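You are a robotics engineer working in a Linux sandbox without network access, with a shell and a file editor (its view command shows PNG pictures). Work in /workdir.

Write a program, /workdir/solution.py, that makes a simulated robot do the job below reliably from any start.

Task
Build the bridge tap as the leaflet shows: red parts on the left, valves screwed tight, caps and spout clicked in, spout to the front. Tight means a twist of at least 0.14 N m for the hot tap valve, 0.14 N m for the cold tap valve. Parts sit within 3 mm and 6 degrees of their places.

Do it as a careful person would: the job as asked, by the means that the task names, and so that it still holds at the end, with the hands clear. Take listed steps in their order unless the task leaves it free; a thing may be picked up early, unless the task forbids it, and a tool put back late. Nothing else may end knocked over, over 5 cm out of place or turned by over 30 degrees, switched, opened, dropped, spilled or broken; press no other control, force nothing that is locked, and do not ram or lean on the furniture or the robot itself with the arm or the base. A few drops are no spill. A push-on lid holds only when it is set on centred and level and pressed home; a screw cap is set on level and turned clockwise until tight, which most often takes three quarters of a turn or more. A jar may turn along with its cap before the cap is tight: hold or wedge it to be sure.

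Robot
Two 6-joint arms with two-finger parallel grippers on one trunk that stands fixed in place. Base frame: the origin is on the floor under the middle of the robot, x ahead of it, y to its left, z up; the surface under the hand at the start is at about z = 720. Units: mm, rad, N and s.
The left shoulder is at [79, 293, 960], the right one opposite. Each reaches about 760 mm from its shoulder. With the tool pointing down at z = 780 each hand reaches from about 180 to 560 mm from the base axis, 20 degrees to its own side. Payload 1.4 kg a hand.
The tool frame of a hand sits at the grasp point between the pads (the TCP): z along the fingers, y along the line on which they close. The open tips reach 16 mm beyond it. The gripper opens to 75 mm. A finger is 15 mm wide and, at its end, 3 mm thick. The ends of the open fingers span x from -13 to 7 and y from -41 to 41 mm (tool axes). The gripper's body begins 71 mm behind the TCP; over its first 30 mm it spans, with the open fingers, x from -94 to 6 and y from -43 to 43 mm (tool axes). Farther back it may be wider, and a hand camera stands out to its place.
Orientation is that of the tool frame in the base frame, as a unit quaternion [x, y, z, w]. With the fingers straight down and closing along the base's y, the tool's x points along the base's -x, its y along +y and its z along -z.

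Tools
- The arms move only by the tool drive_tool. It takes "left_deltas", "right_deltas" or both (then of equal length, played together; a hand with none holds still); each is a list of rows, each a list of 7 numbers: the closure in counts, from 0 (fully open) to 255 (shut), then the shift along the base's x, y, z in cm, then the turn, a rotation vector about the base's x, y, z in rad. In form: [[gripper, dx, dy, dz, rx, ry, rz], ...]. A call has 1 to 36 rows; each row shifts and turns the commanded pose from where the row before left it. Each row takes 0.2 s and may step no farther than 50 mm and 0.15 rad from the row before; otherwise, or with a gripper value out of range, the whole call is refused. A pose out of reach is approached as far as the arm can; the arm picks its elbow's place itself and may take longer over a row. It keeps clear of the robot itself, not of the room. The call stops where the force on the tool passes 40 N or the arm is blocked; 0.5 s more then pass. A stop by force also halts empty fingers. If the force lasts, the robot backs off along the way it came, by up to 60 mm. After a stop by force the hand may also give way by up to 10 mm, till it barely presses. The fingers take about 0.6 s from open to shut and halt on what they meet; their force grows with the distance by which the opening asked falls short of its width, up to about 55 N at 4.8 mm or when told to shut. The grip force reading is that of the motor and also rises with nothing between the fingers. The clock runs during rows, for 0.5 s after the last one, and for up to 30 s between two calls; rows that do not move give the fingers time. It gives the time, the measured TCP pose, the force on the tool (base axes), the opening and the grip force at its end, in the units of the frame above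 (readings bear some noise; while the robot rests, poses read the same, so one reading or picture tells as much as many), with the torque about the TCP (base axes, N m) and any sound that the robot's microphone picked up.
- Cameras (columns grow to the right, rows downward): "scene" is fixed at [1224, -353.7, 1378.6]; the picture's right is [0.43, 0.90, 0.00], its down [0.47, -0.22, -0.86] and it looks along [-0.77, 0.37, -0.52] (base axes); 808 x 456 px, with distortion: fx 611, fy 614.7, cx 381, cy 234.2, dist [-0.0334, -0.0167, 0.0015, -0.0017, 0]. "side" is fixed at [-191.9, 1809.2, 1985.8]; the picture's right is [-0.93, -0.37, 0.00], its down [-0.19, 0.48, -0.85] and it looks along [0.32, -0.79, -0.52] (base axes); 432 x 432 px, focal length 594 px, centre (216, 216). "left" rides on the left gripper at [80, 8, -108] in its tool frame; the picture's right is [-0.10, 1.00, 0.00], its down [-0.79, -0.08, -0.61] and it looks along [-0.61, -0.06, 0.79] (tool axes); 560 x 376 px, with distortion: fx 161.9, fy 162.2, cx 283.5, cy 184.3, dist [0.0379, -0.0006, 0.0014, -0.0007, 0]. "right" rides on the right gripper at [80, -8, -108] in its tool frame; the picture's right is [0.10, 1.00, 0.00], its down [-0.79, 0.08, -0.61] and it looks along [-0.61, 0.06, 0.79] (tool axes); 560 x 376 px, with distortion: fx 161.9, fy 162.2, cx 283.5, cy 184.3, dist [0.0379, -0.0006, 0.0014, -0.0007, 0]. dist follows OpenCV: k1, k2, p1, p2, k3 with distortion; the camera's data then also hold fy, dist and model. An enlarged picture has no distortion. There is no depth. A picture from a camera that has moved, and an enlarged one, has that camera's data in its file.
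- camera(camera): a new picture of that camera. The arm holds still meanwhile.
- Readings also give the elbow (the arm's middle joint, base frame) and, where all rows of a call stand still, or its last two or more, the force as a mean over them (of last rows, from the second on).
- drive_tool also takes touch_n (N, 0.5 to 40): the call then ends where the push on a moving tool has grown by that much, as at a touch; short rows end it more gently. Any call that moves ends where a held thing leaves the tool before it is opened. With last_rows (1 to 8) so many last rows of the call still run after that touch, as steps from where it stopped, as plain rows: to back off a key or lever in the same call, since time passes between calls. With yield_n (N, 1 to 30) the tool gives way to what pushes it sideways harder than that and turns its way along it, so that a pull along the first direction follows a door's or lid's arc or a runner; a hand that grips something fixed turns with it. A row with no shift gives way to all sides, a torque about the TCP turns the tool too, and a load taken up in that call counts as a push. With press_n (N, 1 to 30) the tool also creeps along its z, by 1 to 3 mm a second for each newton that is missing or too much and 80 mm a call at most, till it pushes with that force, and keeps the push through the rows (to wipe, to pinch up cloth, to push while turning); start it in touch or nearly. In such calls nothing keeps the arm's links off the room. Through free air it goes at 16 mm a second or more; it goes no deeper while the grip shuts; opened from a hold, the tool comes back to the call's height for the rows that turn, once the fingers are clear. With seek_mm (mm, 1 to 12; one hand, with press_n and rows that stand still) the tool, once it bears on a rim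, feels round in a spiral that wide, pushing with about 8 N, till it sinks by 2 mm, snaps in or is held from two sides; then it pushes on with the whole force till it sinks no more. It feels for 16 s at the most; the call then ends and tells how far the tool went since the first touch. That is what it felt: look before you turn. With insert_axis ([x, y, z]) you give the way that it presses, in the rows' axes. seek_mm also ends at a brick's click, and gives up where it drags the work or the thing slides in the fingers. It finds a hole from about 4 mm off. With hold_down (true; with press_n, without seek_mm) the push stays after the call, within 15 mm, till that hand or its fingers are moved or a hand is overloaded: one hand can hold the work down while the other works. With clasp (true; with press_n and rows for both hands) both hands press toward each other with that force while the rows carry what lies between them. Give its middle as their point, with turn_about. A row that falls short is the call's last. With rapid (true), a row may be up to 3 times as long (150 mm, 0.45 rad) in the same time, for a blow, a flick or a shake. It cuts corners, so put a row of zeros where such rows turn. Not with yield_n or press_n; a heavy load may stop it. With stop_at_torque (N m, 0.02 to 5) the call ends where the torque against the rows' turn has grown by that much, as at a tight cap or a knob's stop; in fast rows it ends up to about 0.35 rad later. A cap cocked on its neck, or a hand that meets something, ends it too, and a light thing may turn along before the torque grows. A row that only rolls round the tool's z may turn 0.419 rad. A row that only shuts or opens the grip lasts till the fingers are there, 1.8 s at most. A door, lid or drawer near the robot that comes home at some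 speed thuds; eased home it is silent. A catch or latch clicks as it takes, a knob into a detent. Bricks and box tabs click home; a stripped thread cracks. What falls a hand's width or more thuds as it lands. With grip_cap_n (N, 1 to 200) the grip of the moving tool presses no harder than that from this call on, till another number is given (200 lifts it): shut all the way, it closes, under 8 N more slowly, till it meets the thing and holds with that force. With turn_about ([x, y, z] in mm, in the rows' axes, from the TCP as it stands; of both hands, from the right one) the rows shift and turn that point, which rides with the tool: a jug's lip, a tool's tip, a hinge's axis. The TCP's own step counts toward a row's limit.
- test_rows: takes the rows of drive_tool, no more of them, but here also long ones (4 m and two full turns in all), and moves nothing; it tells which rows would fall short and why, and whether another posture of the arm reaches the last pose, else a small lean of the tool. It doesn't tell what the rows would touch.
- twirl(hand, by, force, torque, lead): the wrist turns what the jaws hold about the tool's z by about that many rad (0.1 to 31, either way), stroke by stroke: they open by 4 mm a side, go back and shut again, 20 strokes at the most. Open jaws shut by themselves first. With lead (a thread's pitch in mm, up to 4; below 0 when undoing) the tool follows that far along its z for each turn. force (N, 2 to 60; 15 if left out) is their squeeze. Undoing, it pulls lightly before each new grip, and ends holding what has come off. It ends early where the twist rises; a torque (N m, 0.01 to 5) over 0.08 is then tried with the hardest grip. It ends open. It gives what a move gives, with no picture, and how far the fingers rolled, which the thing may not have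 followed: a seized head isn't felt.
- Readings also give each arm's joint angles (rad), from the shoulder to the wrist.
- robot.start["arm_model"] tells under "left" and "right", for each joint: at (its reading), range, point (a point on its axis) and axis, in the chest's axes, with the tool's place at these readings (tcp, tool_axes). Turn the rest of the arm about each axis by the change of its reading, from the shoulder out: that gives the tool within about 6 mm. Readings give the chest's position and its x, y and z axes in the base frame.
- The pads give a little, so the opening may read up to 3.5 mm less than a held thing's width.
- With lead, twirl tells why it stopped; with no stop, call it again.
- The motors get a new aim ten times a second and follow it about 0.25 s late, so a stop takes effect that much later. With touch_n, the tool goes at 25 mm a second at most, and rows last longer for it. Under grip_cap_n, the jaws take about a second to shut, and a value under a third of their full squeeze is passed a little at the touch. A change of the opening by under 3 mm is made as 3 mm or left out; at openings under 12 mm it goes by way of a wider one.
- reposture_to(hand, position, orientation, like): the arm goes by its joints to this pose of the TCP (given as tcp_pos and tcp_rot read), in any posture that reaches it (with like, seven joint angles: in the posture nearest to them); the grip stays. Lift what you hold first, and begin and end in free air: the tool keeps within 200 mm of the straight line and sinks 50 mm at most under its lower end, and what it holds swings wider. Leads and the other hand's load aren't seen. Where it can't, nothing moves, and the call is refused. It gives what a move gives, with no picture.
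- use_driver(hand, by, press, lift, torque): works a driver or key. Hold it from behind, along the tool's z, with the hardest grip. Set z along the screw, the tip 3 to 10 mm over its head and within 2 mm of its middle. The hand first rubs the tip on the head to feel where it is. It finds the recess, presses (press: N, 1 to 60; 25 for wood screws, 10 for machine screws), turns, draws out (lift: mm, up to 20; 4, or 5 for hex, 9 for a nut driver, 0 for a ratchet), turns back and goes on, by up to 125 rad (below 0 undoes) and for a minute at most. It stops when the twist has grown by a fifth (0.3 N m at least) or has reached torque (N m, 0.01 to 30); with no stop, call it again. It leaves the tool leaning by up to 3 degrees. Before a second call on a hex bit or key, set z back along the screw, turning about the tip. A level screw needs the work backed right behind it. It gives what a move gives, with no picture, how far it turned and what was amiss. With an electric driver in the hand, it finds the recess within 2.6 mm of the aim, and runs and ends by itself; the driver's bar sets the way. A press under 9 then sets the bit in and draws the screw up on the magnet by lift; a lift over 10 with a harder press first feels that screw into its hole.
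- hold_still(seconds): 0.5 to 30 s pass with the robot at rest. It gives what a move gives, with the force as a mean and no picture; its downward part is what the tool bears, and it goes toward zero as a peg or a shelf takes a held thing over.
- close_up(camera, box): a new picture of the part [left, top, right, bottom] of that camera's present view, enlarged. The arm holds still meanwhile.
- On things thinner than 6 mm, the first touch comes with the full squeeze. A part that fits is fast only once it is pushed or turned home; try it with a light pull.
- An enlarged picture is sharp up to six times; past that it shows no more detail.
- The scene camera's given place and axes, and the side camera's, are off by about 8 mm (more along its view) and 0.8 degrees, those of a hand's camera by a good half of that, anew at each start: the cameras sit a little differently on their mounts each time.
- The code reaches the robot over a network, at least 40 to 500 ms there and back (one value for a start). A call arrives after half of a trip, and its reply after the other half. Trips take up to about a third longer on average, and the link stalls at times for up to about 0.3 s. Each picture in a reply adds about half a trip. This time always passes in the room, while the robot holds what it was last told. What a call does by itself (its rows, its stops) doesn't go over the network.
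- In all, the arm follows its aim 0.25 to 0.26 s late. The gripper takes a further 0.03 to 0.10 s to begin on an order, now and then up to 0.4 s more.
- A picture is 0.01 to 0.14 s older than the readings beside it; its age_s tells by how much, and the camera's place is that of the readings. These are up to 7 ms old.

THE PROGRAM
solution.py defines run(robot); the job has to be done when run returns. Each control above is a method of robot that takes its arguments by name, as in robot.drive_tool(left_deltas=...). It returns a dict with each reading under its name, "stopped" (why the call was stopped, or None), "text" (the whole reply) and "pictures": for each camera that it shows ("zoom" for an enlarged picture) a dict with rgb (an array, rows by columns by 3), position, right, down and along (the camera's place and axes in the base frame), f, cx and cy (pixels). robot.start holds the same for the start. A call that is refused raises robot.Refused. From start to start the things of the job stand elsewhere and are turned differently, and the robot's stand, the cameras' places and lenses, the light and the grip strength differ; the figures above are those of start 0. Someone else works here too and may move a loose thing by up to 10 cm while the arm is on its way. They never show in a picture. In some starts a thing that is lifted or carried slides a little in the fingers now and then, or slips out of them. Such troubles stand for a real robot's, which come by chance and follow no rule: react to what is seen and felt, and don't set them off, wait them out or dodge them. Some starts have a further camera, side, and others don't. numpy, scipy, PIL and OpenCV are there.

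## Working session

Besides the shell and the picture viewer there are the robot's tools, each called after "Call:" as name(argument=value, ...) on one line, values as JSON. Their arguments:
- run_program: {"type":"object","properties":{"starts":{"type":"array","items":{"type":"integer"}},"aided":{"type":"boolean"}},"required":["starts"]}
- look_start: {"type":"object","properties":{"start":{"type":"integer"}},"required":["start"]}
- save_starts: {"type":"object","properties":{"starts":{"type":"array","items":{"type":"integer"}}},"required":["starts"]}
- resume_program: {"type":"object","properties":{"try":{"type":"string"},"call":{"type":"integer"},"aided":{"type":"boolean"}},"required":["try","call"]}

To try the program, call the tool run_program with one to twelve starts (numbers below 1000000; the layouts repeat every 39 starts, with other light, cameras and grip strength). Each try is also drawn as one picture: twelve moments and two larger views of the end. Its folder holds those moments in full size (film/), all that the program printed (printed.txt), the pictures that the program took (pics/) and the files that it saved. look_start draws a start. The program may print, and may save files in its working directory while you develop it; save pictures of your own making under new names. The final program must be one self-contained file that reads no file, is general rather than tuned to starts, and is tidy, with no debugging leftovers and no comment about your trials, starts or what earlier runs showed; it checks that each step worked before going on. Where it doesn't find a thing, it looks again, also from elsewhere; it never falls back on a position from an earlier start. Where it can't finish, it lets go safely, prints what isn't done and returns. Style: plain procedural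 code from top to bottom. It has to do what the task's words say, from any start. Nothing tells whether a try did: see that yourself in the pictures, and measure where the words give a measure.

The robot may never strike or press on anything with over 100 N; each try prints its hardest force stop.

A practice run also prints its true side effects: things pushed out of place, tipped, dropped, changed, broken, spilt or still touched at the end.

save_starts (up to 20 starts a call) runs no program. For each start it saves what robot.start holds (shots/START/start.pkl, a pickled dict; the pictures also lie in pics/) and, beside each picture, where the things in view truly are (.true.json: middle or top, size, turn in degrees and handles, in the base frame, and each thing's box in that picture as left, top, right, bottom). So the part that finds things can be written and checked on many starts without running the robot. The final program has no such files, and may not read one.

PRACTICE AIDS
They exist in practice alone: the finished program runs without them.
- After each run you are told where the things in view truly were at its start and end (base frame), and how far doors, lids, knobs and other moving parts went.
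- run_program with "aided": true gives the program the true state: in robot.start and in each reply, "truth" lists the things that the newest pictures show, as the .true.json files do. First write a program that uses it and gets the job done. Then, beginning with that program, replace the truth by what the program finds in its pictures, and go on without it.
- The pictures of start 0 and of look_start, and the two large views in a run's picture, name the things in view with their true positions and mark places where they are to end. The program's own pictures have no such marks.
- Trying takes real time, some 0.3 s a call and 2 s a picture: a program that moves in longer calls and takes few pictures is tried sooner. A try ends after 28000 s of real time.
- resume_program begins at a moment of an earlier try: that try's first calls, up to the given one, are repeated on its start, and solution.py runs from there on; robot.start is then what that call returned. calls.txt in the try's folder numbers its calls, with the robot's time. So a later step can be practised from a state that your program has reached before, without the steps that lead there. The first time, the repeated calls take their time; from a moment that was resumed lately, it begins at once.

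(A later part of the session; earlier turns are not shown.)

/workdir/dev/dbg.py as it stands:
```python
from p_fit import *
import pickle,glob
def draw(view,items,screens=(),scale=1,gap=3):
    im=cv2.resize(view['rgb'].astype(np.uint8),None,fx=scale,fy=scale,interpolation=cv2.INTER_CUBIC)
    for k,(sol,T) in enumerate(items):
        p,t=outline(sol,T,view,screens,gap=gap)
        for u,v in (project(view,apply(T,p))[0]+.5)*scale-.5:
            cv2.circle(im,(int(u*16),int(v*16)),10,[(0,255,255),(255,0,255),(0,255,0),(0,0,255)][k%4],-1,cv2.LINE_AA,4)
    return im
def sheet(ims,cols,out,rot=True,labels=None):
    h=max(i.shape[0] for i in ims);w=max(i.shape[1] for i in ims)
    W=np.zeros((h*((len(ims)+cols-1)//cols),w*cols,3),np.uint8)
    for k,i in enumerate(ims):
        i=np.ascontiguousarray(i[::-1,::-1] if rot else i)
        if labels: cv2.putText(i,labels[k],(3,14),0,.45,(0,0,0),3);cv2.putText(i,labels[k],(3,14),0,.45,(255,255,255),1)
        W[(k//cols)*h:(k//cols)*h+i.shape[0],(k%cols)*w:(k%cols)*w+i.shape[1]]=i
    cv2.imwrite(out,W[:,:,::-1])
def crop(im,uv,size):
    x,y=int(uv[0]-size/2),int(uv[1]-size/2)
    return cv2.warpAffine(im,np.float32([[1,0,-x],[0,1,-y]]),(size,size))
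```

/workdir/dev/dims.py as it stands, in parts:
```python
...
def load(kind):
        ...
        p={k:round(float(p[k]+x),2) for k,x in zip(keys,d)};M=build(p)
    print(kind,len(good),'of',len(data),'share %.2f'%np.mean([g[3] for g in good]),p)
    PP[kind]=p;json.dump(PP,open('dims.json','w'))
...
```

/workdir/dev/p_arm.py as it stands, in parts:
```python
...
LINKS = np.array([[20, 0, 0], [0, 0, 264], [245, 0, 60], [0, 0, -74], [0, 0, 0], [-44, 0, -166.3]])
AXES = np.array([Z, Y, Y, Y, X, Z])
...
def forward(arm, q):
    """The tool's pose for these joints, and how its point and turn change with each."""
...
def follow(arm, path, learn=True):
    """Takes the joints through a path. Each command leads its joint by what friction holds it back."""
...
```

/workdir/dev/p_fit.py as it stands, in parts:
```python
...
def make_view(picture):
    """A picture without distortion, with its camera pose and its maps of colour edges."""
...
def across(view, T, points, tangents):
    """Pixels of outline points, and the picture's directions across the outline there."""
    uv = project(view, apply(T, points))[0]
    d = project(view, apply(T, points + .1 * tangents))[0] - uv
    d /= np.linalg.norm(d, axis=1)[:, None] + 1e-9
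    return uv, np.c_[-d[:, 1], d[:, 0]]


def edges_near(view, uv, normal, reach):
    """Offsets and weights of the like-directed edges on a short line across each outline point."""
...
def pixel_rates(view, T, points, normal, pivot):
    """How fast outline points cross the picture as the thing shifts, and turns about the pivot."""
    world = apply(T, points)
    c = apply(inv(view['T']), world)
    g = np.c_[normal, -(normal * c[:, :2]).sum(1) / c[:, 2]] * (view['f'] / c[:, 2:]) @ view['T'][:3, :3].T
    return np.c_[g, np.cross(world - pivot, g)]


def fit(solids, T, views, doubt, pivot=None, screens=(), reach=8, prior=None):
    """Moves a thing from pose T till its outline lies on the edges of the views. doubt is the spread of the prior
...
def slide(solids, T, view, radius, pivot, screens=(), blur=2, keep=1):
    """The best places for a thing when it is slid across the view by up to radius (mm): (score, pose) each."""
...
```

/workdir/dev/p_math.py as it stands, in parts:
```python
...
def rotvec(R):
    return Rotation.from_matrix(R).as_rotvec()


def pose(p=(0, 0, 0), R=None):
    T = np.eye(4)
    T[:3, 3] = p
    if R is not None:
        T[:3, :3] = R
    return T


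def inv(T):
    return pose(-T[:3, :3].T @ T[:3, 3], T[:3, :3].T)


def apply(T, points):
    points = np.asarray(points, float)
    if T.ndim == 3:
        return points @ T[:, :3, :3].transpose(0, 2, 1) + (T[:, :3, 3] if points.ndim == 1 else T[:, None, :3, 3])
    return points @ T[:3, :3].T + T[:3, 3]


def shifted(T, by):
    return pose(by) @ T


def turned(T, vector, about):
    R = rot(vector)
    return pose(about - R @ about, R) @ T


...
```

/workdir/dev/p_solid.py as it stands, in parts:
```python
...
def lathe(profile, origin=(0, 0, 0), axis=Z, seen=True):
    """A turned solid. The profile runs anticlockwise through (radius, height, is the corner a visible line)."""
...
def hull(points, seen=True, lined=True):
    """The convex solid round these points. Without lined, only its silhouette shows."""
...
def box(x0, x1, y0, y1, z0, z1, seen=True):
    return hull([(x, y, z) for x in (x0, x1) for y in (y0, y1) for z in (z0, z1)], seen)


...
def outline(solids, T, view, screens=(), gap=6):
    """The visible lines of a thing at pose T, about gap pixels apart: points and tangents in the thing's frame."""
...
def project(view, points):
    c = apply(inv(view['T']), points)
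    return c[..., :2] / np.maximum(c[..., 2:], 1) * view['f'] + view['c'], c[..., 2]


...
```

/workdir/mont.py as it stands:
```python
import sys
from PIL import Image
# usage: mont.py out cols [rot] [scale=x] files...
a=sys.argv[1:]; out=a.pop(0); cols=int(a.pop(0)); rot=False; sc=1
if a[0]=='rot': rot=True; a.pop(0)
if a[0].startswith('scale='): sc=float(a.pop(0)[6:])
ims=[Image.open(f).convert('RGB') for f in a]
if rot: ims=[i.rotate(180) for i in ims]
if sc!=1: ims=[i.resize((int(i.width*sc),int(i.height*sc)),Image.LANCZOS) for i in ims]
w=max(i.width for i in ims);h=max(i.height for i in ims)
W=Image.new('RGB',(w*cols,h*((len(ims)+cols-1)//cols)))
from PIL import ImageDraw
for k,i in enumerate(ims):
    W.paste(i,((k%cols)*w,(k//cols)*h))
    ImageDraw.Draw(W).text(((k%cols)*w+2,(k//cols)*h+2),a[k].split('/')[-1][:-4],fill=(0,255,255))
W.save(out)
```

Call:
run_program(starts=[1,6,11,16], aided=true)

```text
start 1: the program ran to its end; ended at 398 s after 178 calls; force stops 0; side effects: none; picture: runs/015_start1/film.png
truly, at the start (base frame, mm): deck flange middle [323.0, 248.0, 726.0], turned -129.0 degrees; deck flange middle [363.0, 374.0, 738.0], turned 133.0 degrees; bridge body middle [330.0, 5.0, 769.0], turned 179.0 degrees; valve shroud middle [335.0, -83.0, 732.0], turned -18.0 degrees; cross handle middle [334.0, 113.0, 728.0], turned -100.0 degrees; valve shroud middle [507.0, -203.0, 750.0], turned -96.0 degrees; cross handle middle [453.0, -297.0, 746.0], turned 63.0 degrees; spout bush middle [419.0, 229.0, 755.0], turned 77.0 degrees; hot tap valve middle [655.0, -135.0, 774.0], turned -90.0 degrees; hot index cap middle [400.0, -151.0, 744.0], turned -141.0 degrees; cold tap valve middle [655.0, -200.0, 774.0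], turned -90.0 degrees; cold index cap middle [420.0, -195.0, 744.0], turned -90.0 degrees; swan neck spout middle [611.0, 337.0, 760.0], turned 111.0 degrees; oak tap deck middle [560.0, 60.0, 770.0], turned -90.0 degrees; tap kit board middle [540.0, 60.0, 740.0], turned -90.0 degrees
truly, at the end (base frame, mm): deck flange middle [323.0, 248.0, 726.0], turned -129.0 degrees; deck flange middle [363.0, 374.0, 738.0], turned 133.0 degrees; bridge body middle [330.0, 5.0, 769.0], turned 179.0 degrees; valve shroud middle [335.0, -83.0, 732.0], turned -18.0 degrees; cross handle middle [334.0, 113.0, 728.0], turned -100.0 degrees; valve shroud middle [507.0, -203.0, 750.0], turned -96.0 degrees; cross handle middle [453.0, -297.0, 746.0], turned 63.0 degrees; spout bush middle [419.0, 229.0, 755.0], turned 77.0 degrees; hot tap valve middle [655.0, -135.0, 774.0], turned -90.0 degrees; hot index cap middle [400.0, -151.0, 744.0], turned -141.0 degrees; cold tap valve middle [655.0, -200.0, 774.0], turned -90.0 degrees; cold index cap middle [420.0, -195.0, 744.0], turned -90.0 degrees; swan neck spout middle [611.0, 337.0, 760.0], turned 111.0 degrees

start 6: the program ran to its end; ended at 360 s after 176 calls; force stops 0; side effects: none; picture: runs/015_start6/film.png
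truly, at the start (base frame, mm): deck flange middle [400.0, 137.0, 735.0], turned 41.0 degrees; deck flange middle [451.0, 402.0, 744.0], turned -77.0 degrees; bridge body middle [374.0, -28.0, 769.0], turned -18.0 degrees; valve shroud middle [386.0, -238.0, 732.0], turned 90.0 degrees; cross handle middle [645.0, -192.0, 746.0], turned 86.0 degrees; valve shroud middle [377.0, -140.0, 732.0], turned 97.0 degrees; cross handle middle [545.0, -290.0, 746.0], turned -90.0 degrees; spout bush middle [436.0, 267.0, 755.0], turned -154.0 degrees; hot tap valve middle [705.0, -185.0, 774.0], turned -90.0 degrees; hot index cap middle [477.0, -165.0, 744.0], turned 151.0 degrees; cold tap valve middle [705.0, -250.0, 774.0], turned -90.0 degrees; cold index cap middle [470.0, -245.0, 744.0], turned -90.0 degrees; swan neck spout middle [661.0, 287.0, 760.0], turned 111.0 degrees; tap kit board middle [590.0, 10.0, 740.0], turned -90.0 degrees; oak tap deck middle [610.0, 10.0, 770.0], turned -90.0 degrees
truly, at the end (base frame, mm): deck flange middle [400.0, 137.0, 735.0], turned 41.0 degrees; deck flange middle [451.0, 402.0, 744.0], turned -77.0 degrees; bridge body middle [374.0, -28.0, 769.0], turned -18.0 degrees; valve shroud middle [386.0, -238.0, 732.0], turned 90.0 degrees; cross handle middle [645.0, -192.0, 746.0], turned 86.0 degrees; valve shroud middle [377.0, -140.0, 732.0], turned 97.0 degrees; cross handle middle [545.0, -290.0, 746.0], turned -90.0 degrees; spout bush middle [436.0, 267.0, 755.0], turned -154.0 degrees; hot tap valve middle [705.0, -185.0, 774.0], turned -90.0 degrees; hot index cap middle [477.0, -165.0, 744.0], turned 151.0 degrees; cold tap valve middle [705.0, -250.0, 774.0], turned -90.0 degrees; cold index cap middle [470.0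, -245.0, 744.0], turned -90.0 degrees; swan neck spout middle [661.0, 287.0, 760.0], turned 111.0 degrees

start 11: the program ran to its end; ended at 363 s after 174 calls; force stops 0; side effects: none; picture: runs/015_start11/film.png
truly, at the start (base frame, mm): deck flange middle [458.0, 67.0, 744.0], turned 175.0 degrees; deck flange middle [402.0, 427.0, 744.0], turned -139.0 degrees; bridge body middle [318.0, 41.0, 769.0], turned 135.0 degrees; valve shroud middle [603.0, -140.0, 750.0], turned -26.0 degrees; cross handle middle [495.0, -95.0, 746.0], turned -90.0 degrees; valve shroud middle [325.0, -147.0, 732.0], turned -26.0 degrees; cross handle middle [456.0, -218.0, 746.0], turned 128.0 degrees; spout bush middle [410.0, 262.0, 755.0], turned -29.0 degrees; hot tap valve middle [655.0, -85.0, 774.0], turned -90.0 degrees; hot index cap middle [401.0, -91.0, 744.0], turned 85.0 degrees; cold tap valve middle [655.0, -150.0, 774.0], turned -90.0 degrees; cold index cap middle [420.0, -145.0, 744.0], turned -90.0 degrees; swan neck spout middle [611.0, 387.0, 760.0], turned 110.0 degrees; oak tap deck middle [560.0, 110.0, 770.0], turned -90.0 degrees; tap kit board middle [540.0, 110.0, 740.0], turned -90.0 degrees
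truly, at the end (base frame, mm): deck flange middle [458.0, 67.0, 744.0], turned 175.0 degrees; deck flange middle [402.0, 427.0, 744.0], turned -139.0 degrees; bridge body middle [318.0, 41.0, 769.0], turned 135.0 degrees; valve shroud middle [603.0, -140.0, 750.0], turned -26.0 degrees; cross handle middle [495.0, -95.0, 746.0], turned -90.0 degrees; valve shroud middle [325.0, -147.0, 732.0], turned -26.0 degrees; cross handle middle [456.0, -218.0, 746.0], turned 128.0 degrees; spout bush middle [410.0, 262.0, 755.0], turned -29.0 degrees; hot tap valve middle [655.0, -85.0, 774.0], turned -90.0 degrees; hot index cap middle [401.0, -91.0, 744.0], turned 85.0 degrees; cold tap valve middle [655.0, -150.0, 774.0], turned -90.0 degrees; cold index cap middle [420.0, -145.0, 744.0], turned -90.0 degrees; swan neck spout middle [611.0, 387.0, 760.0], turned 110.0 degrees

start 16: the program ran to its end; ended at 360 s after 177 calls; force stops 0; side effects: none; picture: runs/015_start16/film.png
truly, at the start (base frame, mm): deck flange middle [337.0, 86.0, 726.0], turned 87.0 degrees; deck flange middle [439.0, 240.0, 744.0], turned 141.0 degrees; bridge body middle [428.0, -90.0, 777.0], turned -90.0 degrees; valve shroud middle [511.0, -318.0, 750.0], turned 92.0 degrees; cross handle middle [357.0, -182.0, 735.0], turned 7.0 degrees; valve shroud middle [313.0, -371.0, 732.0], turned -136.0 degrees; cross handle middle [498.0, -460.0, 746.0], turned -126.0 degrees; spout bush middle [327.0, 6.0, 737.0], turned 74.0 degrees; hot tap valve middle [655.0, -285.0, 774.0], turned -90.0 degrees; hot index cap middle [402.0, -274.0, 744.0], turned 168.0 degrees; cold tap valve middle [655.0, -350.0, 774.0], turned -90.0 degrees; cold index cap middle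 [420.0, -345.0, 744.0], turned -90.0 degrees; swan neck spout middle [611.0, 187.0, 760.0], turned 110.0 degrees; oak tap deck middle [560.0, -90.0, 770.0], turned -90.0 degrees; tap kit board middle [540.0, -90.0, 740.0], turned -90.0 degrees
truly, at the end (base frame, mm): deck flange middle [337.0, 86.0, 726.0], turned 87.0 degrees; deck flange middle [439.0, 240.0, 744.0], turned 141.0 degrees; bridge body middle [428.0, -90.0, 777.0], turned -90.0 degrees; valve shroud middle [511.0, -318.0, 750.0], turned 92.0 degrees; cross handle middle [357.0, -182.0, 735.0], turned 7.0 degrees; valve shroud middle [313.0, -371.0, 732.0], turned -136.0 degrees; cross handle middle [498.0, -460.0, 746.0], turned -126.0 degrees; spout bush middle [327.0, 6.0, 737.0], turned 74.0 degrees; hot tap valve middle [655.0, -285.0, 774.0], turned -90.0 degrees; hot index cap middle [402.0, -274.0, 744.0], turned 168.0 degrees; cold tap valve middle [655.0, -350.0, 774.0], turned -90.0 degrees; cold index cap middle [420.0, -345.0, 744.0], turned -90.0 degrees; swan neck spout middle [611.0, 187.0, 760.0], turned 110.0 degrees
```

```bash
cd /workdir/dev; cat > p_parts.py <<'E'
from p_solid import *

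# ---------------------------------------------------------------- the kit, each part upright on its own origin

def tube(r, low, high, lined=1):
    return [(0, low, 0), (r, low, lined), (r, high, lined), (0, high, 0)]


def make_deck():
    solids = [box(-54.3, 54.3, -139.3, 139.3, -29.3, -.4)]
    for y in (-90, 90):
        solids.append(lathe([(9.9, 0, 1), (9.9, 30.5, 0), (7, 34, 1), (5.4, 34, 1), (5.4, 10, 0), (0, 10, 0)], (0, y, 0)))
        solids.append(lathe([(6.4, -1, 0), (6.4, .1, 1), (0, .1, 0)], (-42, y, 0)))
    return solids
E
cat > c1.py <<'E'
from dbg import *
from p_arm import *
from p_parts import *
np.set_printoptions(precision=2,suppress=True,linewidth=150)
D=make_deck();res={};ims=[]
for s in (1,6,11,16):
    L=pickle.load(open('../runs/015_start%d/cal.pkl'%s,'rb'))
    for h in('left','right'):
        arm=dict(hub=np.array([60,300 if h=='left' else -300,960.]));E=np.eye(4);rows=[]
        for l in L:
            if l['h']!=h or l['tag']=='fingers': continue
            v=make_view(l['pic']);Tr=forward(arm,l['q'])[0];Td=pose(l['dk'])
            T0=Tr@E@inv(Tr)@Td;best=None
            for tw in ([0,.03,-.03,.06,-.06] if not rows else [0]):
              for sc,T1 in slide(D,turned(T0,v['T'][:3,2]*tw,T0[:3,3]),v,40 if not rows else 20,np.zeros(3),blur=3,keep=2):
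                r=fit(D,T1,[v],[10,10,10,.05,.05,.05],reach=16);r=fit(D,r[0],[v],[10,10,10,.05,.05,.05],reach=6)
                if best is None or r[1]>best[1]: best=r
            if best[1]>.5: E=inv(Tr)@best[0]@inv(Td)@Tr
            rows.append(dict(q=l['q'],side=l['side'],tag=l['tag'],Tc=v['T'],seen=inv(v['T'])@best[0],share=best[1],sp=best[2],Td=Td,M=inv(Tr)@v['T'],goal=l['goal'],slack=l['slack']))
            if len(rows)==5: ims.append(draw(v,[(D,best[0])],gap=6))
        res[s,h]=rows
        M=np.array([np.r_[r['M'][:3,3],rotvec(r['M'][:3,:3])*1e3] for r in rows])
        e=np.array([r['goal']-r['q'] for r in rows[6:]])*1e3
        print(s,h,'share',np.percentile([r['share'] for r in rows],[0,20,50]),'M',M.mean(0)[:3],M.std(0),'jerr',e.std(0),'slack',(rows[-1]['slack']*1e3).round().astype(int).tolist())
pickle.dump(res,open('cal_fits.pkl','wb'));sheet(ims[:6],2,'../pics/a.png')
E
python3 c1.py
```

```text
1 left share [0.5  0.56 0.64] M [  79.86    8.11 -107.12] [0.22 0.17 0.16 0.63 0.83 0.52] jerr [2.79 6.75 6.94 5.2  3.23 3.01] slack [[5, 24, 11, 20, 22, 17], [-11, -21, -26, -14, -16, -9]]
1 right share [0.46 0.63 0.66] M [  79.36   -7.78 -107.23] [0.21 0.33 0.19 0.68 0.66 0.85] jerr [ 1.89  6.63 12.9   7.99  3.57  2.35] slack [[9, 26, 10, 14, 20, 9], [-11, -29, -20, -19, -13, -13]]
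6 left share [0.49 0.52 0.62] M [  79.94    7.59 -107.13] [0.19 0.21 0.2  0.52 0.59 0.5 ] jerr [2.08 4.79 4.42 4.27 3.2  2.78] slack [[12, 23, 17, 14, 15, 15], [-10, -28, -16, -23, -15, -15]]
6 right share [0.58 0.63 0.68] M [  79.85   -8.58 -107.59] [0.38 0.26 0.2  1.04 0.54 0.9 ] jerr [1.7  5.3  8.25 5.69 2.81 2.71] slack [[9, 27, 10, 24, 16, 16], [-9, -24, -37, -15, -14, -15]]
11 left share [0.5  0.59 0.65] M [  80.72    7.81 -107.39] [0.2  0.3  0.23 0.64 0.88 0.83] jerr [2.11 5.16 5.83 4.92 3.48 2.46] slack [[14, 17, 22, 5, 18, 18], [-10, -31, -8, -21, -19, -17]]
11 right share [0.45 0.55 0.64] M [  80.74   -7.56 -108.07] [0.24 0.46 0.26 0.49 0.67 0.9 ] jerr [1.82 5.75 7.36 5.11 3.76 2.79] slack [[12, 24, 12, 9, 20, 19], [-12, -30, -14, -20, -21, -12]]
16 left share [0.44 0.53 0.59] M [  79.91    7.53 -106.96] [0.17 0.25 0.17 0.46 0.48 0.77] jerr [1.86 5.53 4.18 4.24 3.75 2.44] slack [[12, 22, 15, 14, 18, 13], [-8, -30, -13, -19, -17, -20]]
16 right share [0.23 0.58 0.64] M [  79.7    -8.57 -107.46] [0.38 0.18 0.25 0.61 0.64 0.59] jerr [1.91 7.03 7.   5.24 3.94 2.79] slack [[11, 14, 16, 17, 20, 22], [-13, -17, -22, -15, -21, -16]]
```

View /workdir/pics/a.png

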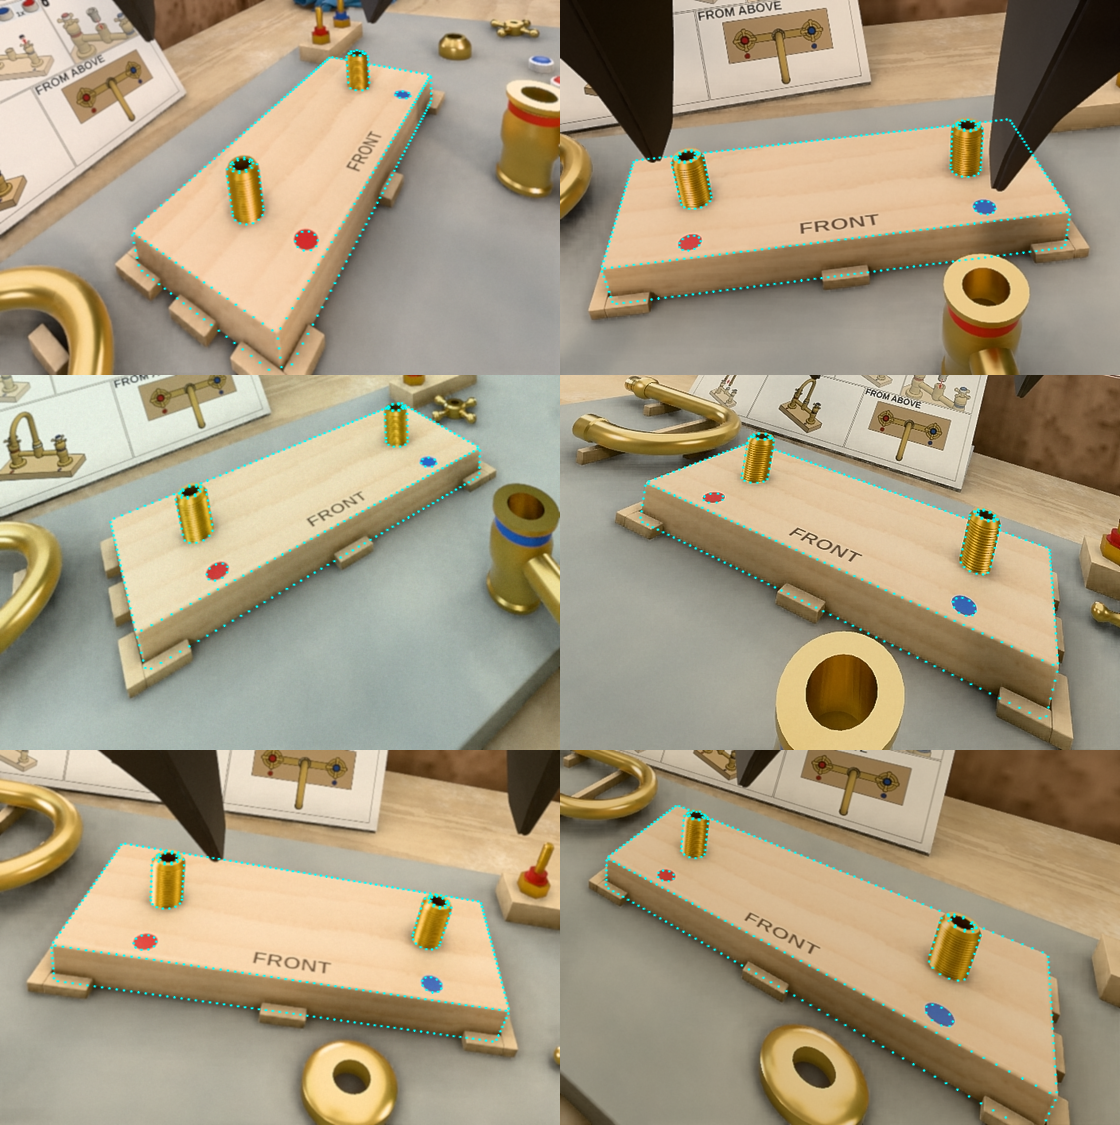

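```bash
cd /workdir/dev; cat > c2.py <<'E'
from dbg import *
from p_arm import *
import p_arm
from scipy.optimize import least_squares
np.set_printoptions(precision=1,suppress=True,linewidth=170)
res=pickle.load(open('cal_fits.pkl','rb'))
def grav(arm,q):
    R,p,P,A,C=np.eye(3),arm['hub'],[],[],[]
    for angle,axis,link in zip(q,AXES,LINKS):
        P.append(p);A.append(R@axis);R=R@rot(axis*angle);p=p+R@link
    P=np.array(P);A=np.array(A)
    pts=[(1,(P[1]+P[2])/2,1.47),(2,(P[2]+P[3])/2,.98),(3,(P[3]+P[4])/2,.47),(4,P[4]+R@[0,0,-10],.4),(5,P[4]+R@[-5,0,-65],.6)]
    t=np.zeros(6)
    for j,c,m in pts:
        for k in range(j+1): t[k]+=np.cross(c-P[k],[0,0,-9.81*m])@A[k]/1000
    return t
def model(x,use):
    o={};i=0
    for k,n in (('dq',6),('m',6),('sag',6),('back',6),('tilt',3),('hub',2),('gear',6),('ecc',12),('len',4)):
        if k in use: o[k]=x[i:i+n];i+=n
        else: o[k]=np.zeros(n)
    return o,i
L0=LINKS.copy()
def resid(x,use,arm,rows,M):
    o,_=model(x,use);out=[]
    LINKS[:]=L0;LINKS[1,2]+=o['len'][0];LINKS[2,0]+=o['len'][1];LINKS[3,2]+=o['len'][2];LINKS[0,0]+=o['len'][3]
    for r in rows:
        q=r['q']+(o['dq']+o['sag']*r['tau']+o['back']*r['side']+o['gear']*(r['q']-[0,.3,0,-1,0,0])+o['ecc'][:6]*np.sin(r['q'])+o['ecc'][6:]*np.cos(r['q']))/1e3
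        T=forward(arm,q)[0]
        T=shifted(turned(T,np.r_[o['tilt'][:2],0]/1e3,arm['hub']),np.r_[o['hub'],o['tilt'][2]])
        C=T@r['M']@pose(o['m'][:3],rot(o['m'][3:]/1e3))
        D=C@r['seen']
        out.append(np.r_[(D-r['Td'])[:3,3],rotvec(D[:3,:3])*1e3])
    LINKS[:]=L0
    return np.array(out)
import sys
for use in [u.split(',') for u in sys.argv[1:]]:
  print(use);al=[]
  for (s,h),rows in res.items():
    arm=dict(hub=np.array([60,300 if h=='left' else -300,960.]))
    rows=[r for r in rows if r['share']>.52]
    for r in rows: r['tau']=grav(arm,r['q'])
    n=model(np.zeros(99),use)[1]
    f=lambda x:np.r_[(resid(x,use,arm,rows,None)*[1,1,1,.2,.2,.3]).ravel(),x*.03]
    x=least_squares(f,np.zeros(n),loss='soft_l1',f_scale=.7,max_nfev=12).x
    e=resid(x,use,arm,rows,None);o=model(x,use)[0];al.append(e)
    if use is not None and len(sys.argv)<4: print(s,h[0],np.median(np.abs(e),0)*1.48,*[(k+str(o[k])) for k in use])
  print('  all',np.median(np.abs(np.concatenate(al)),0).round(2)*1.48)
E
python3 c2.py dq,m dq,m,sag,back; python3 c2.py m dq,m,sag dq,m,back dq,m,gear dq,m,tilt,hub dq,m,len dq,m,sag,back,gear,tilt,hub,len
```

```text
['dq', 'm']
1 l [0.4 1.  1.  2.  3.  2.9] dq[ 10.2  -2.2  11.6 -27.9 -49.  -25.6] m[  6.8   4.2  -0.7   1.8 -11.2  16.7]
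1 r [0.6 0.8 0.9 2.2 1.9 1.8] dq[ 14.2  11.9 -12.6   0.6 -34.5  -0.8] m[-2.4  0.8 -0.5 -1.8 -4.5 -1.6]
6 l [0.6 1.6 1.1 2.9 2.  2.7] dq[  6.   22.  -14.2  33.7   7.8   6.4] m[-1.   3.3  0.7 -2.5  5.4 -1.3]
6 r [0.9 1.3 1.9 3.8 2.6 2.2] dq[  1.6   9.2  -4.8 -22.4   7.3 -32.7] m[  9.    3.9 -10.1  -5.3 -26.2  19.4]
11 l [0.7 1.3 0.5 2.  2.2 2.2] dq[ 7.4  4.9 -3.7 -0.9 -6.5 18.4] m[-5.4  0.1 -4.3  2.6 20.7 -7.8]
11 r [0.9 0.8 0.6 2.6 2.9 3.1] dq[  1.8  17.1 -24.2  14.2 -14.5  27. ] m[ -5.2   4.8  13.3   7.7   8.4 -15.6]
16 l [0.6 0.8 1.  2.7 3.5 2.4] dq[  0.4   1.1   6.8 -30.5  -1.3  17.5] m[-2.4  1.6 -7.  -8.  16.2 -7.7]
16 r [1.1 2.9 3.6 9.4 3.8 2.5] dq[ -8.3  -3.1  24.9 -74.4  35.5  -9.4] m[  6.7   2.   -5.7  -4.2 -10.3   1.9]
  all [0.7 1.2 1.1 2.8 2.7 2.4]
['dq', 'm', 'sag', 'back']
1 l [0.5 0.8 0.5 2.4 3.6 1.8] dq[ 11.  -16.6  15.1 -26.6 -49.2 -26.4] m[  6.6   4.6   0.4  -0.4 -11.3  16.5] sag[-0.   1.4  0.1  0.  27.3 -0.8] back[-0.5  0.1 -0.1  0.1 -0.1  0.3]
1 r [0.5 0.6 0.4 3.4 2.8 2.3] dq[ 14.6  -1.2 -10.9  -1.4 -34.5  -0.5] m[-2.5  0.4  0.3 -0.8 -5.3 -1.7] sag[-0.   0.9  0.2  4.9  6.8 -0.3] back[-0.6  0.1  0.3  0.1  0.2  0.3]
6 l [0.7 1.4 1.2 2.4 2.3 2.6] dq[ 4.3 14.4 -7.6 41.5  8.5  6.3] m[-0.7 -1.9  3.  -1.7  6.4 -2.7] sag[ 0.   0.3 -4.  18.   0.1 -0.1] back[-1.1  0.9  0.7  0.3 -0.7 -1.5]
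6 r [0.6 1.3 1.1 3.  4.3 2.6] dq[  2.4  -4.2   0.2 -22.7   4.4 -32.3] m[  8.6   5.1  -9.7  -3.7 -23.4  21. ] sag[-0.   1.1  0.2 -4.1  1.1  0.1] back[-0.4  0.  -0.2 -0.2 -0.6 -1.4]
11 l [0.5 0.7 0.5 2.  1.2 1.9] dq[ 5.5 -4.8 14.5 -2.7 -4.8 19.3] m[-5.1 -0.5 -3.1  5.1 21.1 -8.6] sag[-0.   0.6 -3.3  8.1  3.6  2. ] back[-0.8  0.3  0.1 -0.3  0.6 -0.9]
11 r [0.9 0.8 0.6 3.2 2.5 1.9] dq[  2.1  14.   -8.8  15.2 -14.3  23.5] m[ -5.6   1.8  15.5   6.1   9.2 -19. ] sag[ 0.  -0.1 -4.3 20.2 30.2 -2.1] back[-0.7  0.1  0.   0.2  1.  -1. ]
16 l [0.3 0.6 0.6 2.4 3.8 2.4] dq[ -2.3 -16.6  30.1 -32.    4.   18.9] m[-2.2  0.7 -4.8 -6.6 14.9 -9.3] sag[-0.   1.  -3.   4.3 22.9 -1.3] back[-0.2  0.1  0.1  0.4  0.2  0.2]
16 r [0.6 2.6 0.7 3.5 3.8 1.9] dq[ -7.9 -42.2  35.6 -72.5  36.7 -12. ] m[ 5.7  4.3 -2.2  0.8 -9.5 -0.1] sag[ -0.    2.4   2.  -12.2  39.3   0.9] back[ 0.5 -0.3  0.1  0.3  1.4  1. ]
  all [0.6 0.9 0.6 2.7 2.8 2.2]
['m']
  all [ 2.2  2.5  2.9  5.4 10.1  4.1]
['dq', 'm', 'sag']
  all [0.8 1.1 0.6 2.8 3.  2.4]
['dq', 'm', 'back']
  all [0.6 1.  0.9 2.5 3.1 2.5]
['dq', 'm', 'gear']
  all [0.6 0.8 0.6 2.6 2.8 2.4]
['dq', 'm', 'tilt', 'hub']
  all [0.5 0.8 0.5 1.8 2.9 2.2]
['dq', 'm', 'len']
  all [0.6 1.  0.6 2.2 2.4 2.5]
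['dq', 'm', 'sag', 'back', 'gear', 'tilt', 'hub', 'len']
  all [0.5 0.6 0.4 1.5 2.  1.9]
```

```bash
cd /workdir/dev
cat > refine.py <<'E'
from dbg import *
from scipy.spatial import cKDTree
def refine(build,p,groups,doubt,widths=(5,4,3,2,2),damp=30,fixed=()):
    """groups: [T,pivot,[(view,arg,screens)]]; build(p,arg)->solids"""
    keys=[k for k in p if k not in fixed]
    for w in widths:
        H=np.zeros((len(keys),)*2);b=np.zeros(len(keys));sh=[]
        for g in groups:
          for last in (0,0,1):
            T=g[0];A=[];B=[];O=[];W=[]
            for v,arg,scr in g[2]:
                M=build(p,arg)
                pts,tan=outline(M,T,v,scr,gap=4)
                if len(pts)<5: continue
                uv,n=across(v,T,pts,tan);off,wt=edges_near(v,uv,n,w+1)
                bel=wt*np.exp(-.5*(off/(w*.5))**2);k=bel.argmax(1);i=np.arange(len(k));O.append(off[i,k]);W.append(bel[i,k])
                A.append(pixel_rates(v,T,pts,n,apply(T,g[1])));Bv=[]
                px=v['f']/project(v,apply(T,pts))[1]
                for k in keys if last else []:
                    p2,t2=outline(build({**p,k:p[k]+.15},arg),T,v,scr,gap=2);d,j=cKDTree(np.c_[p2,np.abs(t2)]).query(np.c_[pts,np.abs(tan)])
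                    u2,n2=across(v,T,p2[j],t2[j]);dd=((u2-uv)*n2).sum(1)*np.sign((n*n2).sum(1))
                    Bv.append(np.where((np.abs(dd)<.25*px)&(np.abs(dd)>.02*px),dd/.15,0))
                if last: B.append(np.array(Bv).T)
            A,o,W=map(np.concatenate,(A,O,W))
            AA=A.T@(A*W[:,None])+np.diag(1/np.square(doubt))
            if last:
                B=np.concatenate(B);AB=A.T@(B*W[:,None]);sh.append(W.mean())
                H+=B.T@(B*W[:,None])-AB.T@np.linalg.solve(AA,AB);b+=B.T@(W*o)-AB.T@np.linalg.solve(AA,A.T@(W*o))
            else:
                st=np.linalg.solve(AA,A.T@(W*o));g[0]=shifted(turned(T,st[3:],apply(T,g[1])),st[:3])
        d=np.clip(np.linalg.solve(H+damp*np.eye(len(keys)),b),-1.5,1.5)
        p={**p,**{k:round(float(p[k]+x),2) for k,x in zip(keys,d)}}
    print('share %.2f'%np.mean(sh),p)
    return p
E
cat > c3.py <<'E'
from refine import *
from p_arm import *
np.set_printoptions(precision=2,suppress=True,linewidth=150)
def fingers(p,gap):
    o=[]
    for s in(1,-1):
        h=gap/2+p['g']
        far=lambda z:p['xf']-(16-z)*p['sl']/10
        tip=[(6.5-p['c'],h,16),(6.5-p['c'],h+p['t0'],16),(6.5,h,16-p['c']),(6.5,h+p['t0'],16-p['c']),(far(16),h,16),(far(16),h+p['t0'],16)]
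        zk=p['zk'];knee=[(6.5,h+p['i1'],zk),(6.5,h+p['t1'],zk),(far(zk),h+p['i1'],zk),(far(zk),h+p['t1']-3,zk)]
        root=[(6.5,h+p['i2'],-40),(6.5,h+p['t2'],-40),(far(-40),h+p['i3'],-40),(far(-40),h+p['t2']-6,-40)]
        o+=[hull(np.array(a)*[1,s,1],lined=False) for a in(tip+knee,knee+root)]
    return o
p=dict(g=0,xf=-6.5,sl=8.7,c=1.2,t0=2.8,zk=-12,t1=7.5,i1=0,i2=2,i3=2,t2=17)
groups=[];Ms=[]
for s in (1,6,11,16):
    L=pickle.load(open('../runs/015_start%d/cal.pkl'%s,'rb'))
    for h in('left','right'):
        vs=[]
        for l in L:
            if l['h']==h and l['tag']=='fingers':
                v=make_view(l['pic']);v['T']=l['M'];vs.append((v,l['gap'],()))
        v=vs[0][0];F=fingers(p,vs[0][1]);best=None
        for sc,T1 in slide(F,np.eye(4),v,12,np.zeros(3),blur=3,keep=3):
            r=fit(F,T1,[v],[6,6,6,.012,.012,.012],reach=20,prior=np.eye(4))
            if best is None or r[1]>best[1]: best=r
        groups.append([best[0],np.zeros(3),vs])
p=refine(fingers,p,groups,[6,6,6,.012,.012,.012],widths=(8,6,4,3,2,2))
for g in groups:
    T=g[0];r=fit(fingers(p,75.),T,[x[0] for x in g[2] if x[1]>70],[6,6,6,.012,.012,.012],reach=6,prior=np.eye(4))
    print(T[:3,3],rotvec(T[:3,:3])*1e3,'| open only',r[0][:3,3]-T[:3,3],r[1],[x[1] for x in g[2]])
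sheet([draw(v,[(fingers(p,gp),g[0])],gap=7) for g in groups[1:4] for v,gp,_ in g[2][:2]],2,'../pics/a.png')
E
python3 c3.py
```

```text
share 0.50 {'g': 0.07, 'xf': -5.99, 'sl': 8.13, 'c': 1.02, 't0': 2.71, 'zk': -11.1, 't1': 7.6, 'i1': 0.54, 'i2': 1.96, 'i3': 2.55, 't2': 19.91}
[ 2.72 -4.01 -2.5 ] [-0.29  8.86  2.92] | open only [-0.02 -0.03 -0.13] 0.5368023003798483 [75.0, 11.9, 75.0, 75.0, 11.7]
[-0.46  4.21 -1.1 ] [-0.19 16.   -2.68] | open only [-0.06 -0.1  -0.05] 0.5707672394425363 [75.0, 11.6, 75.0, 75.0, 12.0]
[-2.89 -0.43  1.22] [ 0.02 14.28 -0.35] | open only [-0.01 -0.03 -0.14] 0.5606796419658495 [75.0, 11.7, 75.0, 75.0, 12.0]
[-1.8  -5.15  3.13] [-4.35 14.16 -2.3 ] | open only [-0.02  0.04 -0.08] 0.5412364656972279 [75.0, 11.7, 75.0, 75.0, 11.6]
[-4.75  1.09  1.37] [7.67 6.8  0.12] | open only [-0.14 -0.15  0.15] 0.5255330505468866 [75.0, 11.8, 74.8, 74.8, 12.2]
[ 7.15  1.25 -0.73] [19.99 -7.85  3.97] | open only [-0.31 -0.73 -0.54] 0.3363613435036931 [75.0, 12.0, 75.0, 75.0, 11.8]
[-2.03 -1.83  1.37] [ 1.41 18.4  -3.49] | open only [-0.38 -0.03  0.49] 0.48646757755615017 [75.1, 11.6, 74.5, 74.5, 11.9]
[ 1.15 -3.65 -4.86] [-1.65 13.55 -3.76] | open only [ 0.07 -0.03 -0.25] 0.5162057144403334 [75.1, 11.9, 75.1, 75.1, 11.3]
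```

View /workdir/pics/a.png

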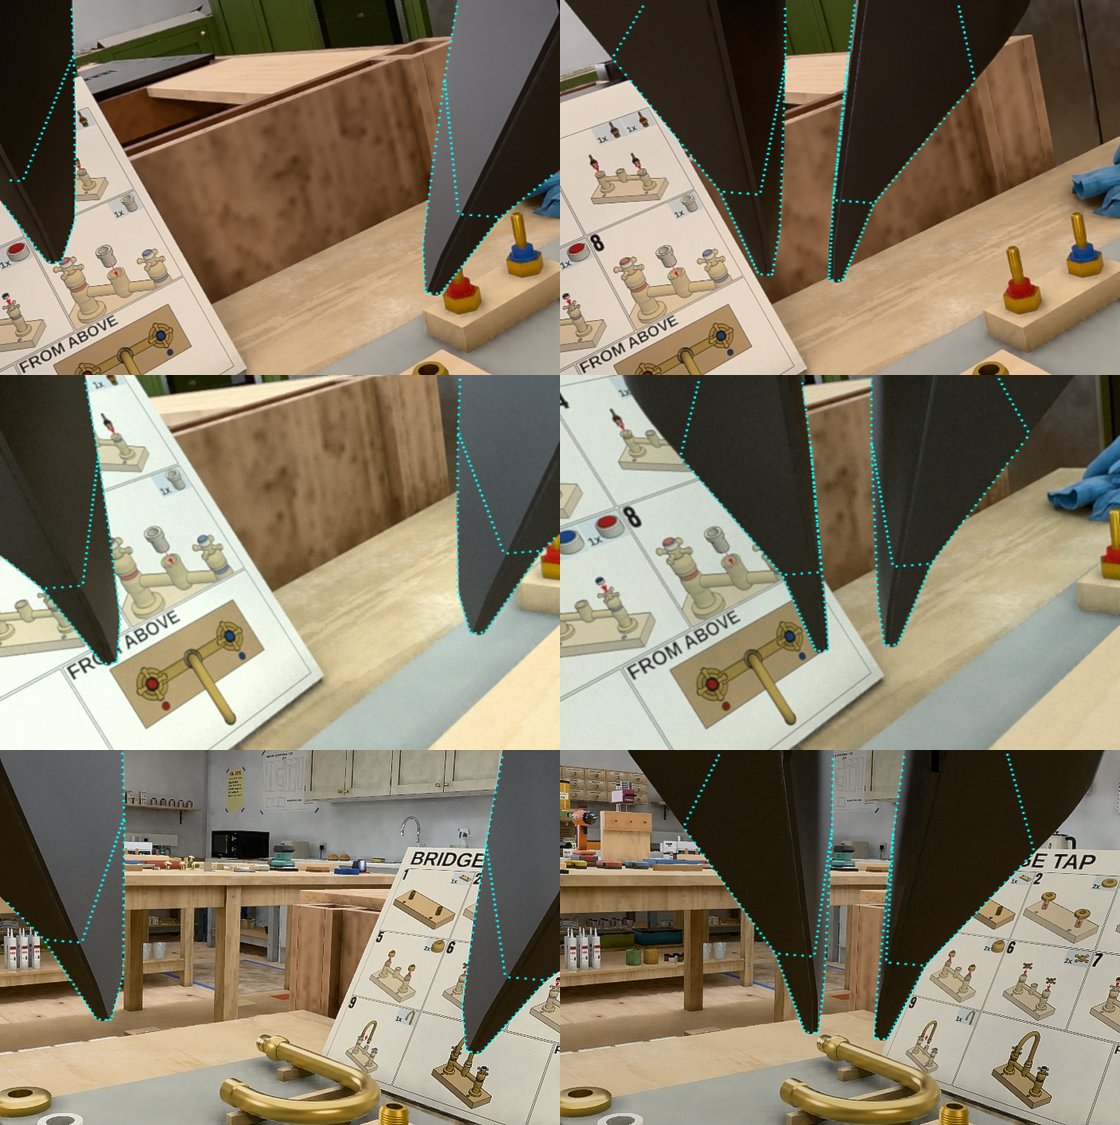

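```bash
cd /workdir/dev; python3 - <<'E'
s=open('c3.py').read()
s=s.replace("        o+=[hull(np.array(a)*[1,s,1],lined=False) for a in(tip+knee,knee+root)]","""        for a in(tip+knee,knee+root):
            H=hull(np.array(a)*[1,s,1],lined=False);k=(H['start'][:,2]!=H['end'][:,2])|(H['start'][:,2]>10)
            o.append(dict(H,start=H['start'][k],end=H['end'][k],faces=H['faces'][k]))""")
s=s.replace("p=dict(g=0,xf=-6.5,sl=8.7,c=1.2,t0=2.8,zk=-12,t1=7.5,i1=0,i2=2,i3=2,t2=17)","p={'g': 0.07, 'xf': -5.99, 'sl': 8.13, 'c': 1.02, 't0': 2.71, 'zk': -11.1, 't1': 7.6, 'i1': 0.54, 'i2': 1.96, 'i3': 2.55, 't2': 19.91}")
s=s.replace("r=fit(F,T1,[v],[6,6,6,.012,.012,.012]","r=fit(F,T1,[v],[6,6,6,.012,.0003,.012]")
s=s.replace("p=refine(fingers,p,groups,[6,6,6,.012,.012,.012],widths=(8,6,4,3,2,2))","p=refine(fingers,p,groups,[6,6,6,.012,.00001,.012],widths=(8,6,4,3,2,2))")
open('c3.py','w').write(s)
E
python3 c3.py
python3 - <<'E'
import json
for s in (0,3):
  for c in ('scene','side'):
    d=json.load(open('/workdir/shots/%d/pics/000_%s.true.json'%(s,c)))
    if s==0 and c=='scene':
        for t in d['things']: print({k:v for k,v in t.items() if k not in('box',)})
E
```

```text
share 0.76 {'g': 0.01, 'xf': -5.7, 'sl': 8.57, 'c': 0.4, 't0': 2.8, 'zk': -11.14, 't1': 7.61, 'i1': 0.69, 'i2': 2.31, 'i3': 2.81, 't2': 19.73}
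[ 2.75 -4.02 -2.82] [-0.    0.02  2.4 ] | open only [-0.04  0.   -0.08] 0.780465227522439 [75.0, 11.9, 75.0, 75.0, 11.7]
[-0.49  4.2  -1.52] [ 0.1   0.07 -2.92] | open only [-0.04 -0.13  0.09] 0.8242783501202078 [75.0, 11.6, 75.0, 75.0, 12.0]
[-2.9  -0.4   0.82] [0.58 0.06 1.01] | open only [-0.   -0.05 -0.03] 0.8076424798079163 [75.0, 11.7, 75.0, 75.0, 12.0]
[-1.8  -5.16  2.71] [-4.59  0.07 -2.27] | open only [-0.01  0.02  0.06] 0.7777321237885872 [75.0, 11.7, 75.0, 75.0, 11.6]
[-4.71  1.11  1.11] [8.08 0.04 0.6 ] | open only [-0.19 -0.16  0.13] 0.7553764113767523 [75.0, 11.8, 74.8, 74.8, 12.2]
[10.31  2.31 -7.91] [-0.23  0.03 -4.29] | open only [-0.09 -0.13 -0.08] 0.7754658954528599 [75.0, 12.0, 75.0, 75.0, 11.8]
[-2.09 -1.77  0.9 ] [ 2.03  0.08 -1.03] | open only [-0.32 -0.09  0.67] 0.7056167799625955 [75.1, 11.6, 74.5, 74.5, 11.9]
[ 1.15 -3.65 -5.23] [-1.98  0.05 -3.81] | open only [ 0.08 -0.03 -0.13] 0.7613526822559268 [75.1, 11.9, 75.1, 75.1, 11.3]
{'name': 'deck flange', 'centre': [425.0, 275.0, 744.0], 'size': [54.0, 54.0, 12.0], 'yaw': -90.0, 'tilt': 0, 'foot_top_z': [738.0, 750.0]}
{'name': 'deck flange', 'centre': [337.0, 395.0, 726.0], 'size': [54.0, 54.0, 12.0], 'yaw': -83.0, 'tilt': 0, 'foot_top_z': [720.0, 732.0]}
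{'name': 'bridge body', 'centre': [371.0, 152.0, 769.0], 'size': [216.0, 36.0, 78.0], 'yaw': 160.0, 'tilt': 6, 'foot_top_z': [720.0, 819.0]}
{'name': 'valve shroud', 'centre': [438.0, 16.0, 750.0], 'size': [37.0, 37.0, 24.0], 'yaw': 43.0, 'tilt': 0, 'foot_top_z': [738.0, 762.0]}
{'name': 'cross handle', 'centre': [561.0, -174.0, 746.0], 'size': [61.0, 61.0, 16.0], 'yaw': -54.0, 'tilt': 0, 'foot_top_z': [738.0, 754.0]}
{'name': 'valve shroud', 'centre': [352.0, 29.0, 732.0], 'size': [37.0, 37.0, 24.0], 'yaw': 148.0, 'tilt': 0, 'foot_top_z': [720.0, 744.0]}
{'name': 'cross handle', 'centre': [475.0, -325.0, 746.0], 'size': [61.0, 61.0, 16.0], 'yaw': -58.0, 'tilt': 0, 'foot_top_z': [738.0, 754.0]}
{'name': 'spout bush', 'centre': [432.0, 334.0, 755.0], 'size': [32.0, 32.0, 35.0], 'yaw': 76.0, 'tilt': 0, 'foot_top_z': [738.0, 773.0]}
{'name': 'hot tap valve', 'centre': [655.0, -135.0, 774.0], 'size': [27.0, 24.0, 68.0], 'yaw': -90.0, 'tilt': 0, 'foot_top_z': [740.0, 808.0]}
{'name': 'hot index cap', 'centre': [436.0, -146.0, 744.0], 'size': [22.0, 22.0, 13.0], 'yaw': 41.0, 'tilt': 0, 'foot_top_z': [738.0, 751.0]}
{'name': 'cold tap valve', 'centre': [655.0, -200.0, 774.0], 'size': [27.0, 24.0, 68.0], 'yaw': -90.0, 'tilt': 0, 'foot_top_z': [740.0, 808.0]}
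{'name': 'cold index cap', 'centre': [420.0, -195.0, 744.0], 'size': [22.0, 22.0, 13.0], 'yaw': -90.0, 'tilt': 0, 'foot_top_z': [738.0, 751.0]}
{'name': 'swan neck spout', 'centre': [611.0, 337.0, 760.0], 'size': [28.0, 146.0, 214.0], 'yaw': 111.0, 'tilt': 90, 'foot_top_z': [746.0, 774.0]}
{'name': 'oak tap deck', 'centre': [560.0, 60.0, 770.0], 'size': [280.0, 110.0, 64.0], 'yaw': -90.0, 'tilt': 0, 'foot_top_z': [738.0, 802.0]}
{'name': 'tap kit board', 'centre': [540.0, 60.0, 740.0], 'size': [800.0, 330.0, 40.0], 'yaw': -90.0, 'tilt': 0, 'foot_top_z': [720.0, 760.0]}
```

```bash
cd /workdir; ls runs/008_start14 | head -70 | tr '\n' ' '; python3 mont.py pics/a.png 2 rot $(ls runs/008_start14/z_*swan*.png | head -2) $(ls runs/008_start14/z_*tap_valve*.png | head -1) shots/3/pics/000_left.png
```

```text
calls.txt film film.png log.pkl pics printed.txt solution.py z_00_deck_flange_0.pkl z_00_deck_flange_0.png z_00_deck_flange_1.pkl z_00_deck_flange_1.png z_01_deck_flange_0.pkl z_01_deck_flange_0.png z_01_deck_flange_1.pkl z_01_deck_flange_1.png z_02_bridge_body_0.pkl z_02_bridge_body_0.png z_02_bridge_body_1.pkl z_02_bridge_body_1.png z_03_valve_shroud_0.pkl z_03_valve_shroud_0.png z_03_valve_shroud_1.pkl z_03_valve_shroud_1.png z_04_cross_handle_0.pkl z_04_cross_handle_0.png z_04_cross_handle_1.pkl z_04_cross_handle_1.png z_05_valve_shroud_0.pkl z_05_valve_shroud_0.png z_05_valve_shroud_1.pkl z_05_valve_shroud_1.png z_06_cross_handle_0.pkl z_06_cross_handle_0.png z_06_cross_handle_1.pkl z_06_cross_handle_1.png z_07_spout_bush_0.pkl z_07_spout_bush_0.png z_07_spout_bush_1.pkl z_07_spout_bush_1.png z_08_hot_tap_valve_0.pkl z_08_hot_tap_valve_0.png z_08_hot_tap_valve_1.pkl z_08_hot_tap_valve_1.png z_09_hot_index_cap_0.pkl z_09_hot_index_cap_0.png z_09_hot_index_cap_1.pkl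 z_09_hot_index_cap_1.png z_10_cold_tap_valve_0.pkl z_10_cold_tap_valve_0.png z_10_cold_tap_valve_1.pkl z_10_cold_tap_valve_1.png z_11_cold_index_cap_0.pkl z_11_cold_index_cap_0.png z_11_cold_index_cap_1.pkl z_11_cold_index_cap_1.png z_12_swan_neck_spout_0.pkl z_12_swan_neck_spout_0.png z_12_swan_neck_spout_1.pkl z_12_swan_neck_spout_1.png z_13_oak_tap_deck_0.pkl z_13_oak_tap_deck_0.png z_13_oak_tap_deck_1.pkl z_13_oak_tap_deck_1.png z_hand_left.pkl z_hand_left.png z_hand_right.pkl z_hand_right.png 
```

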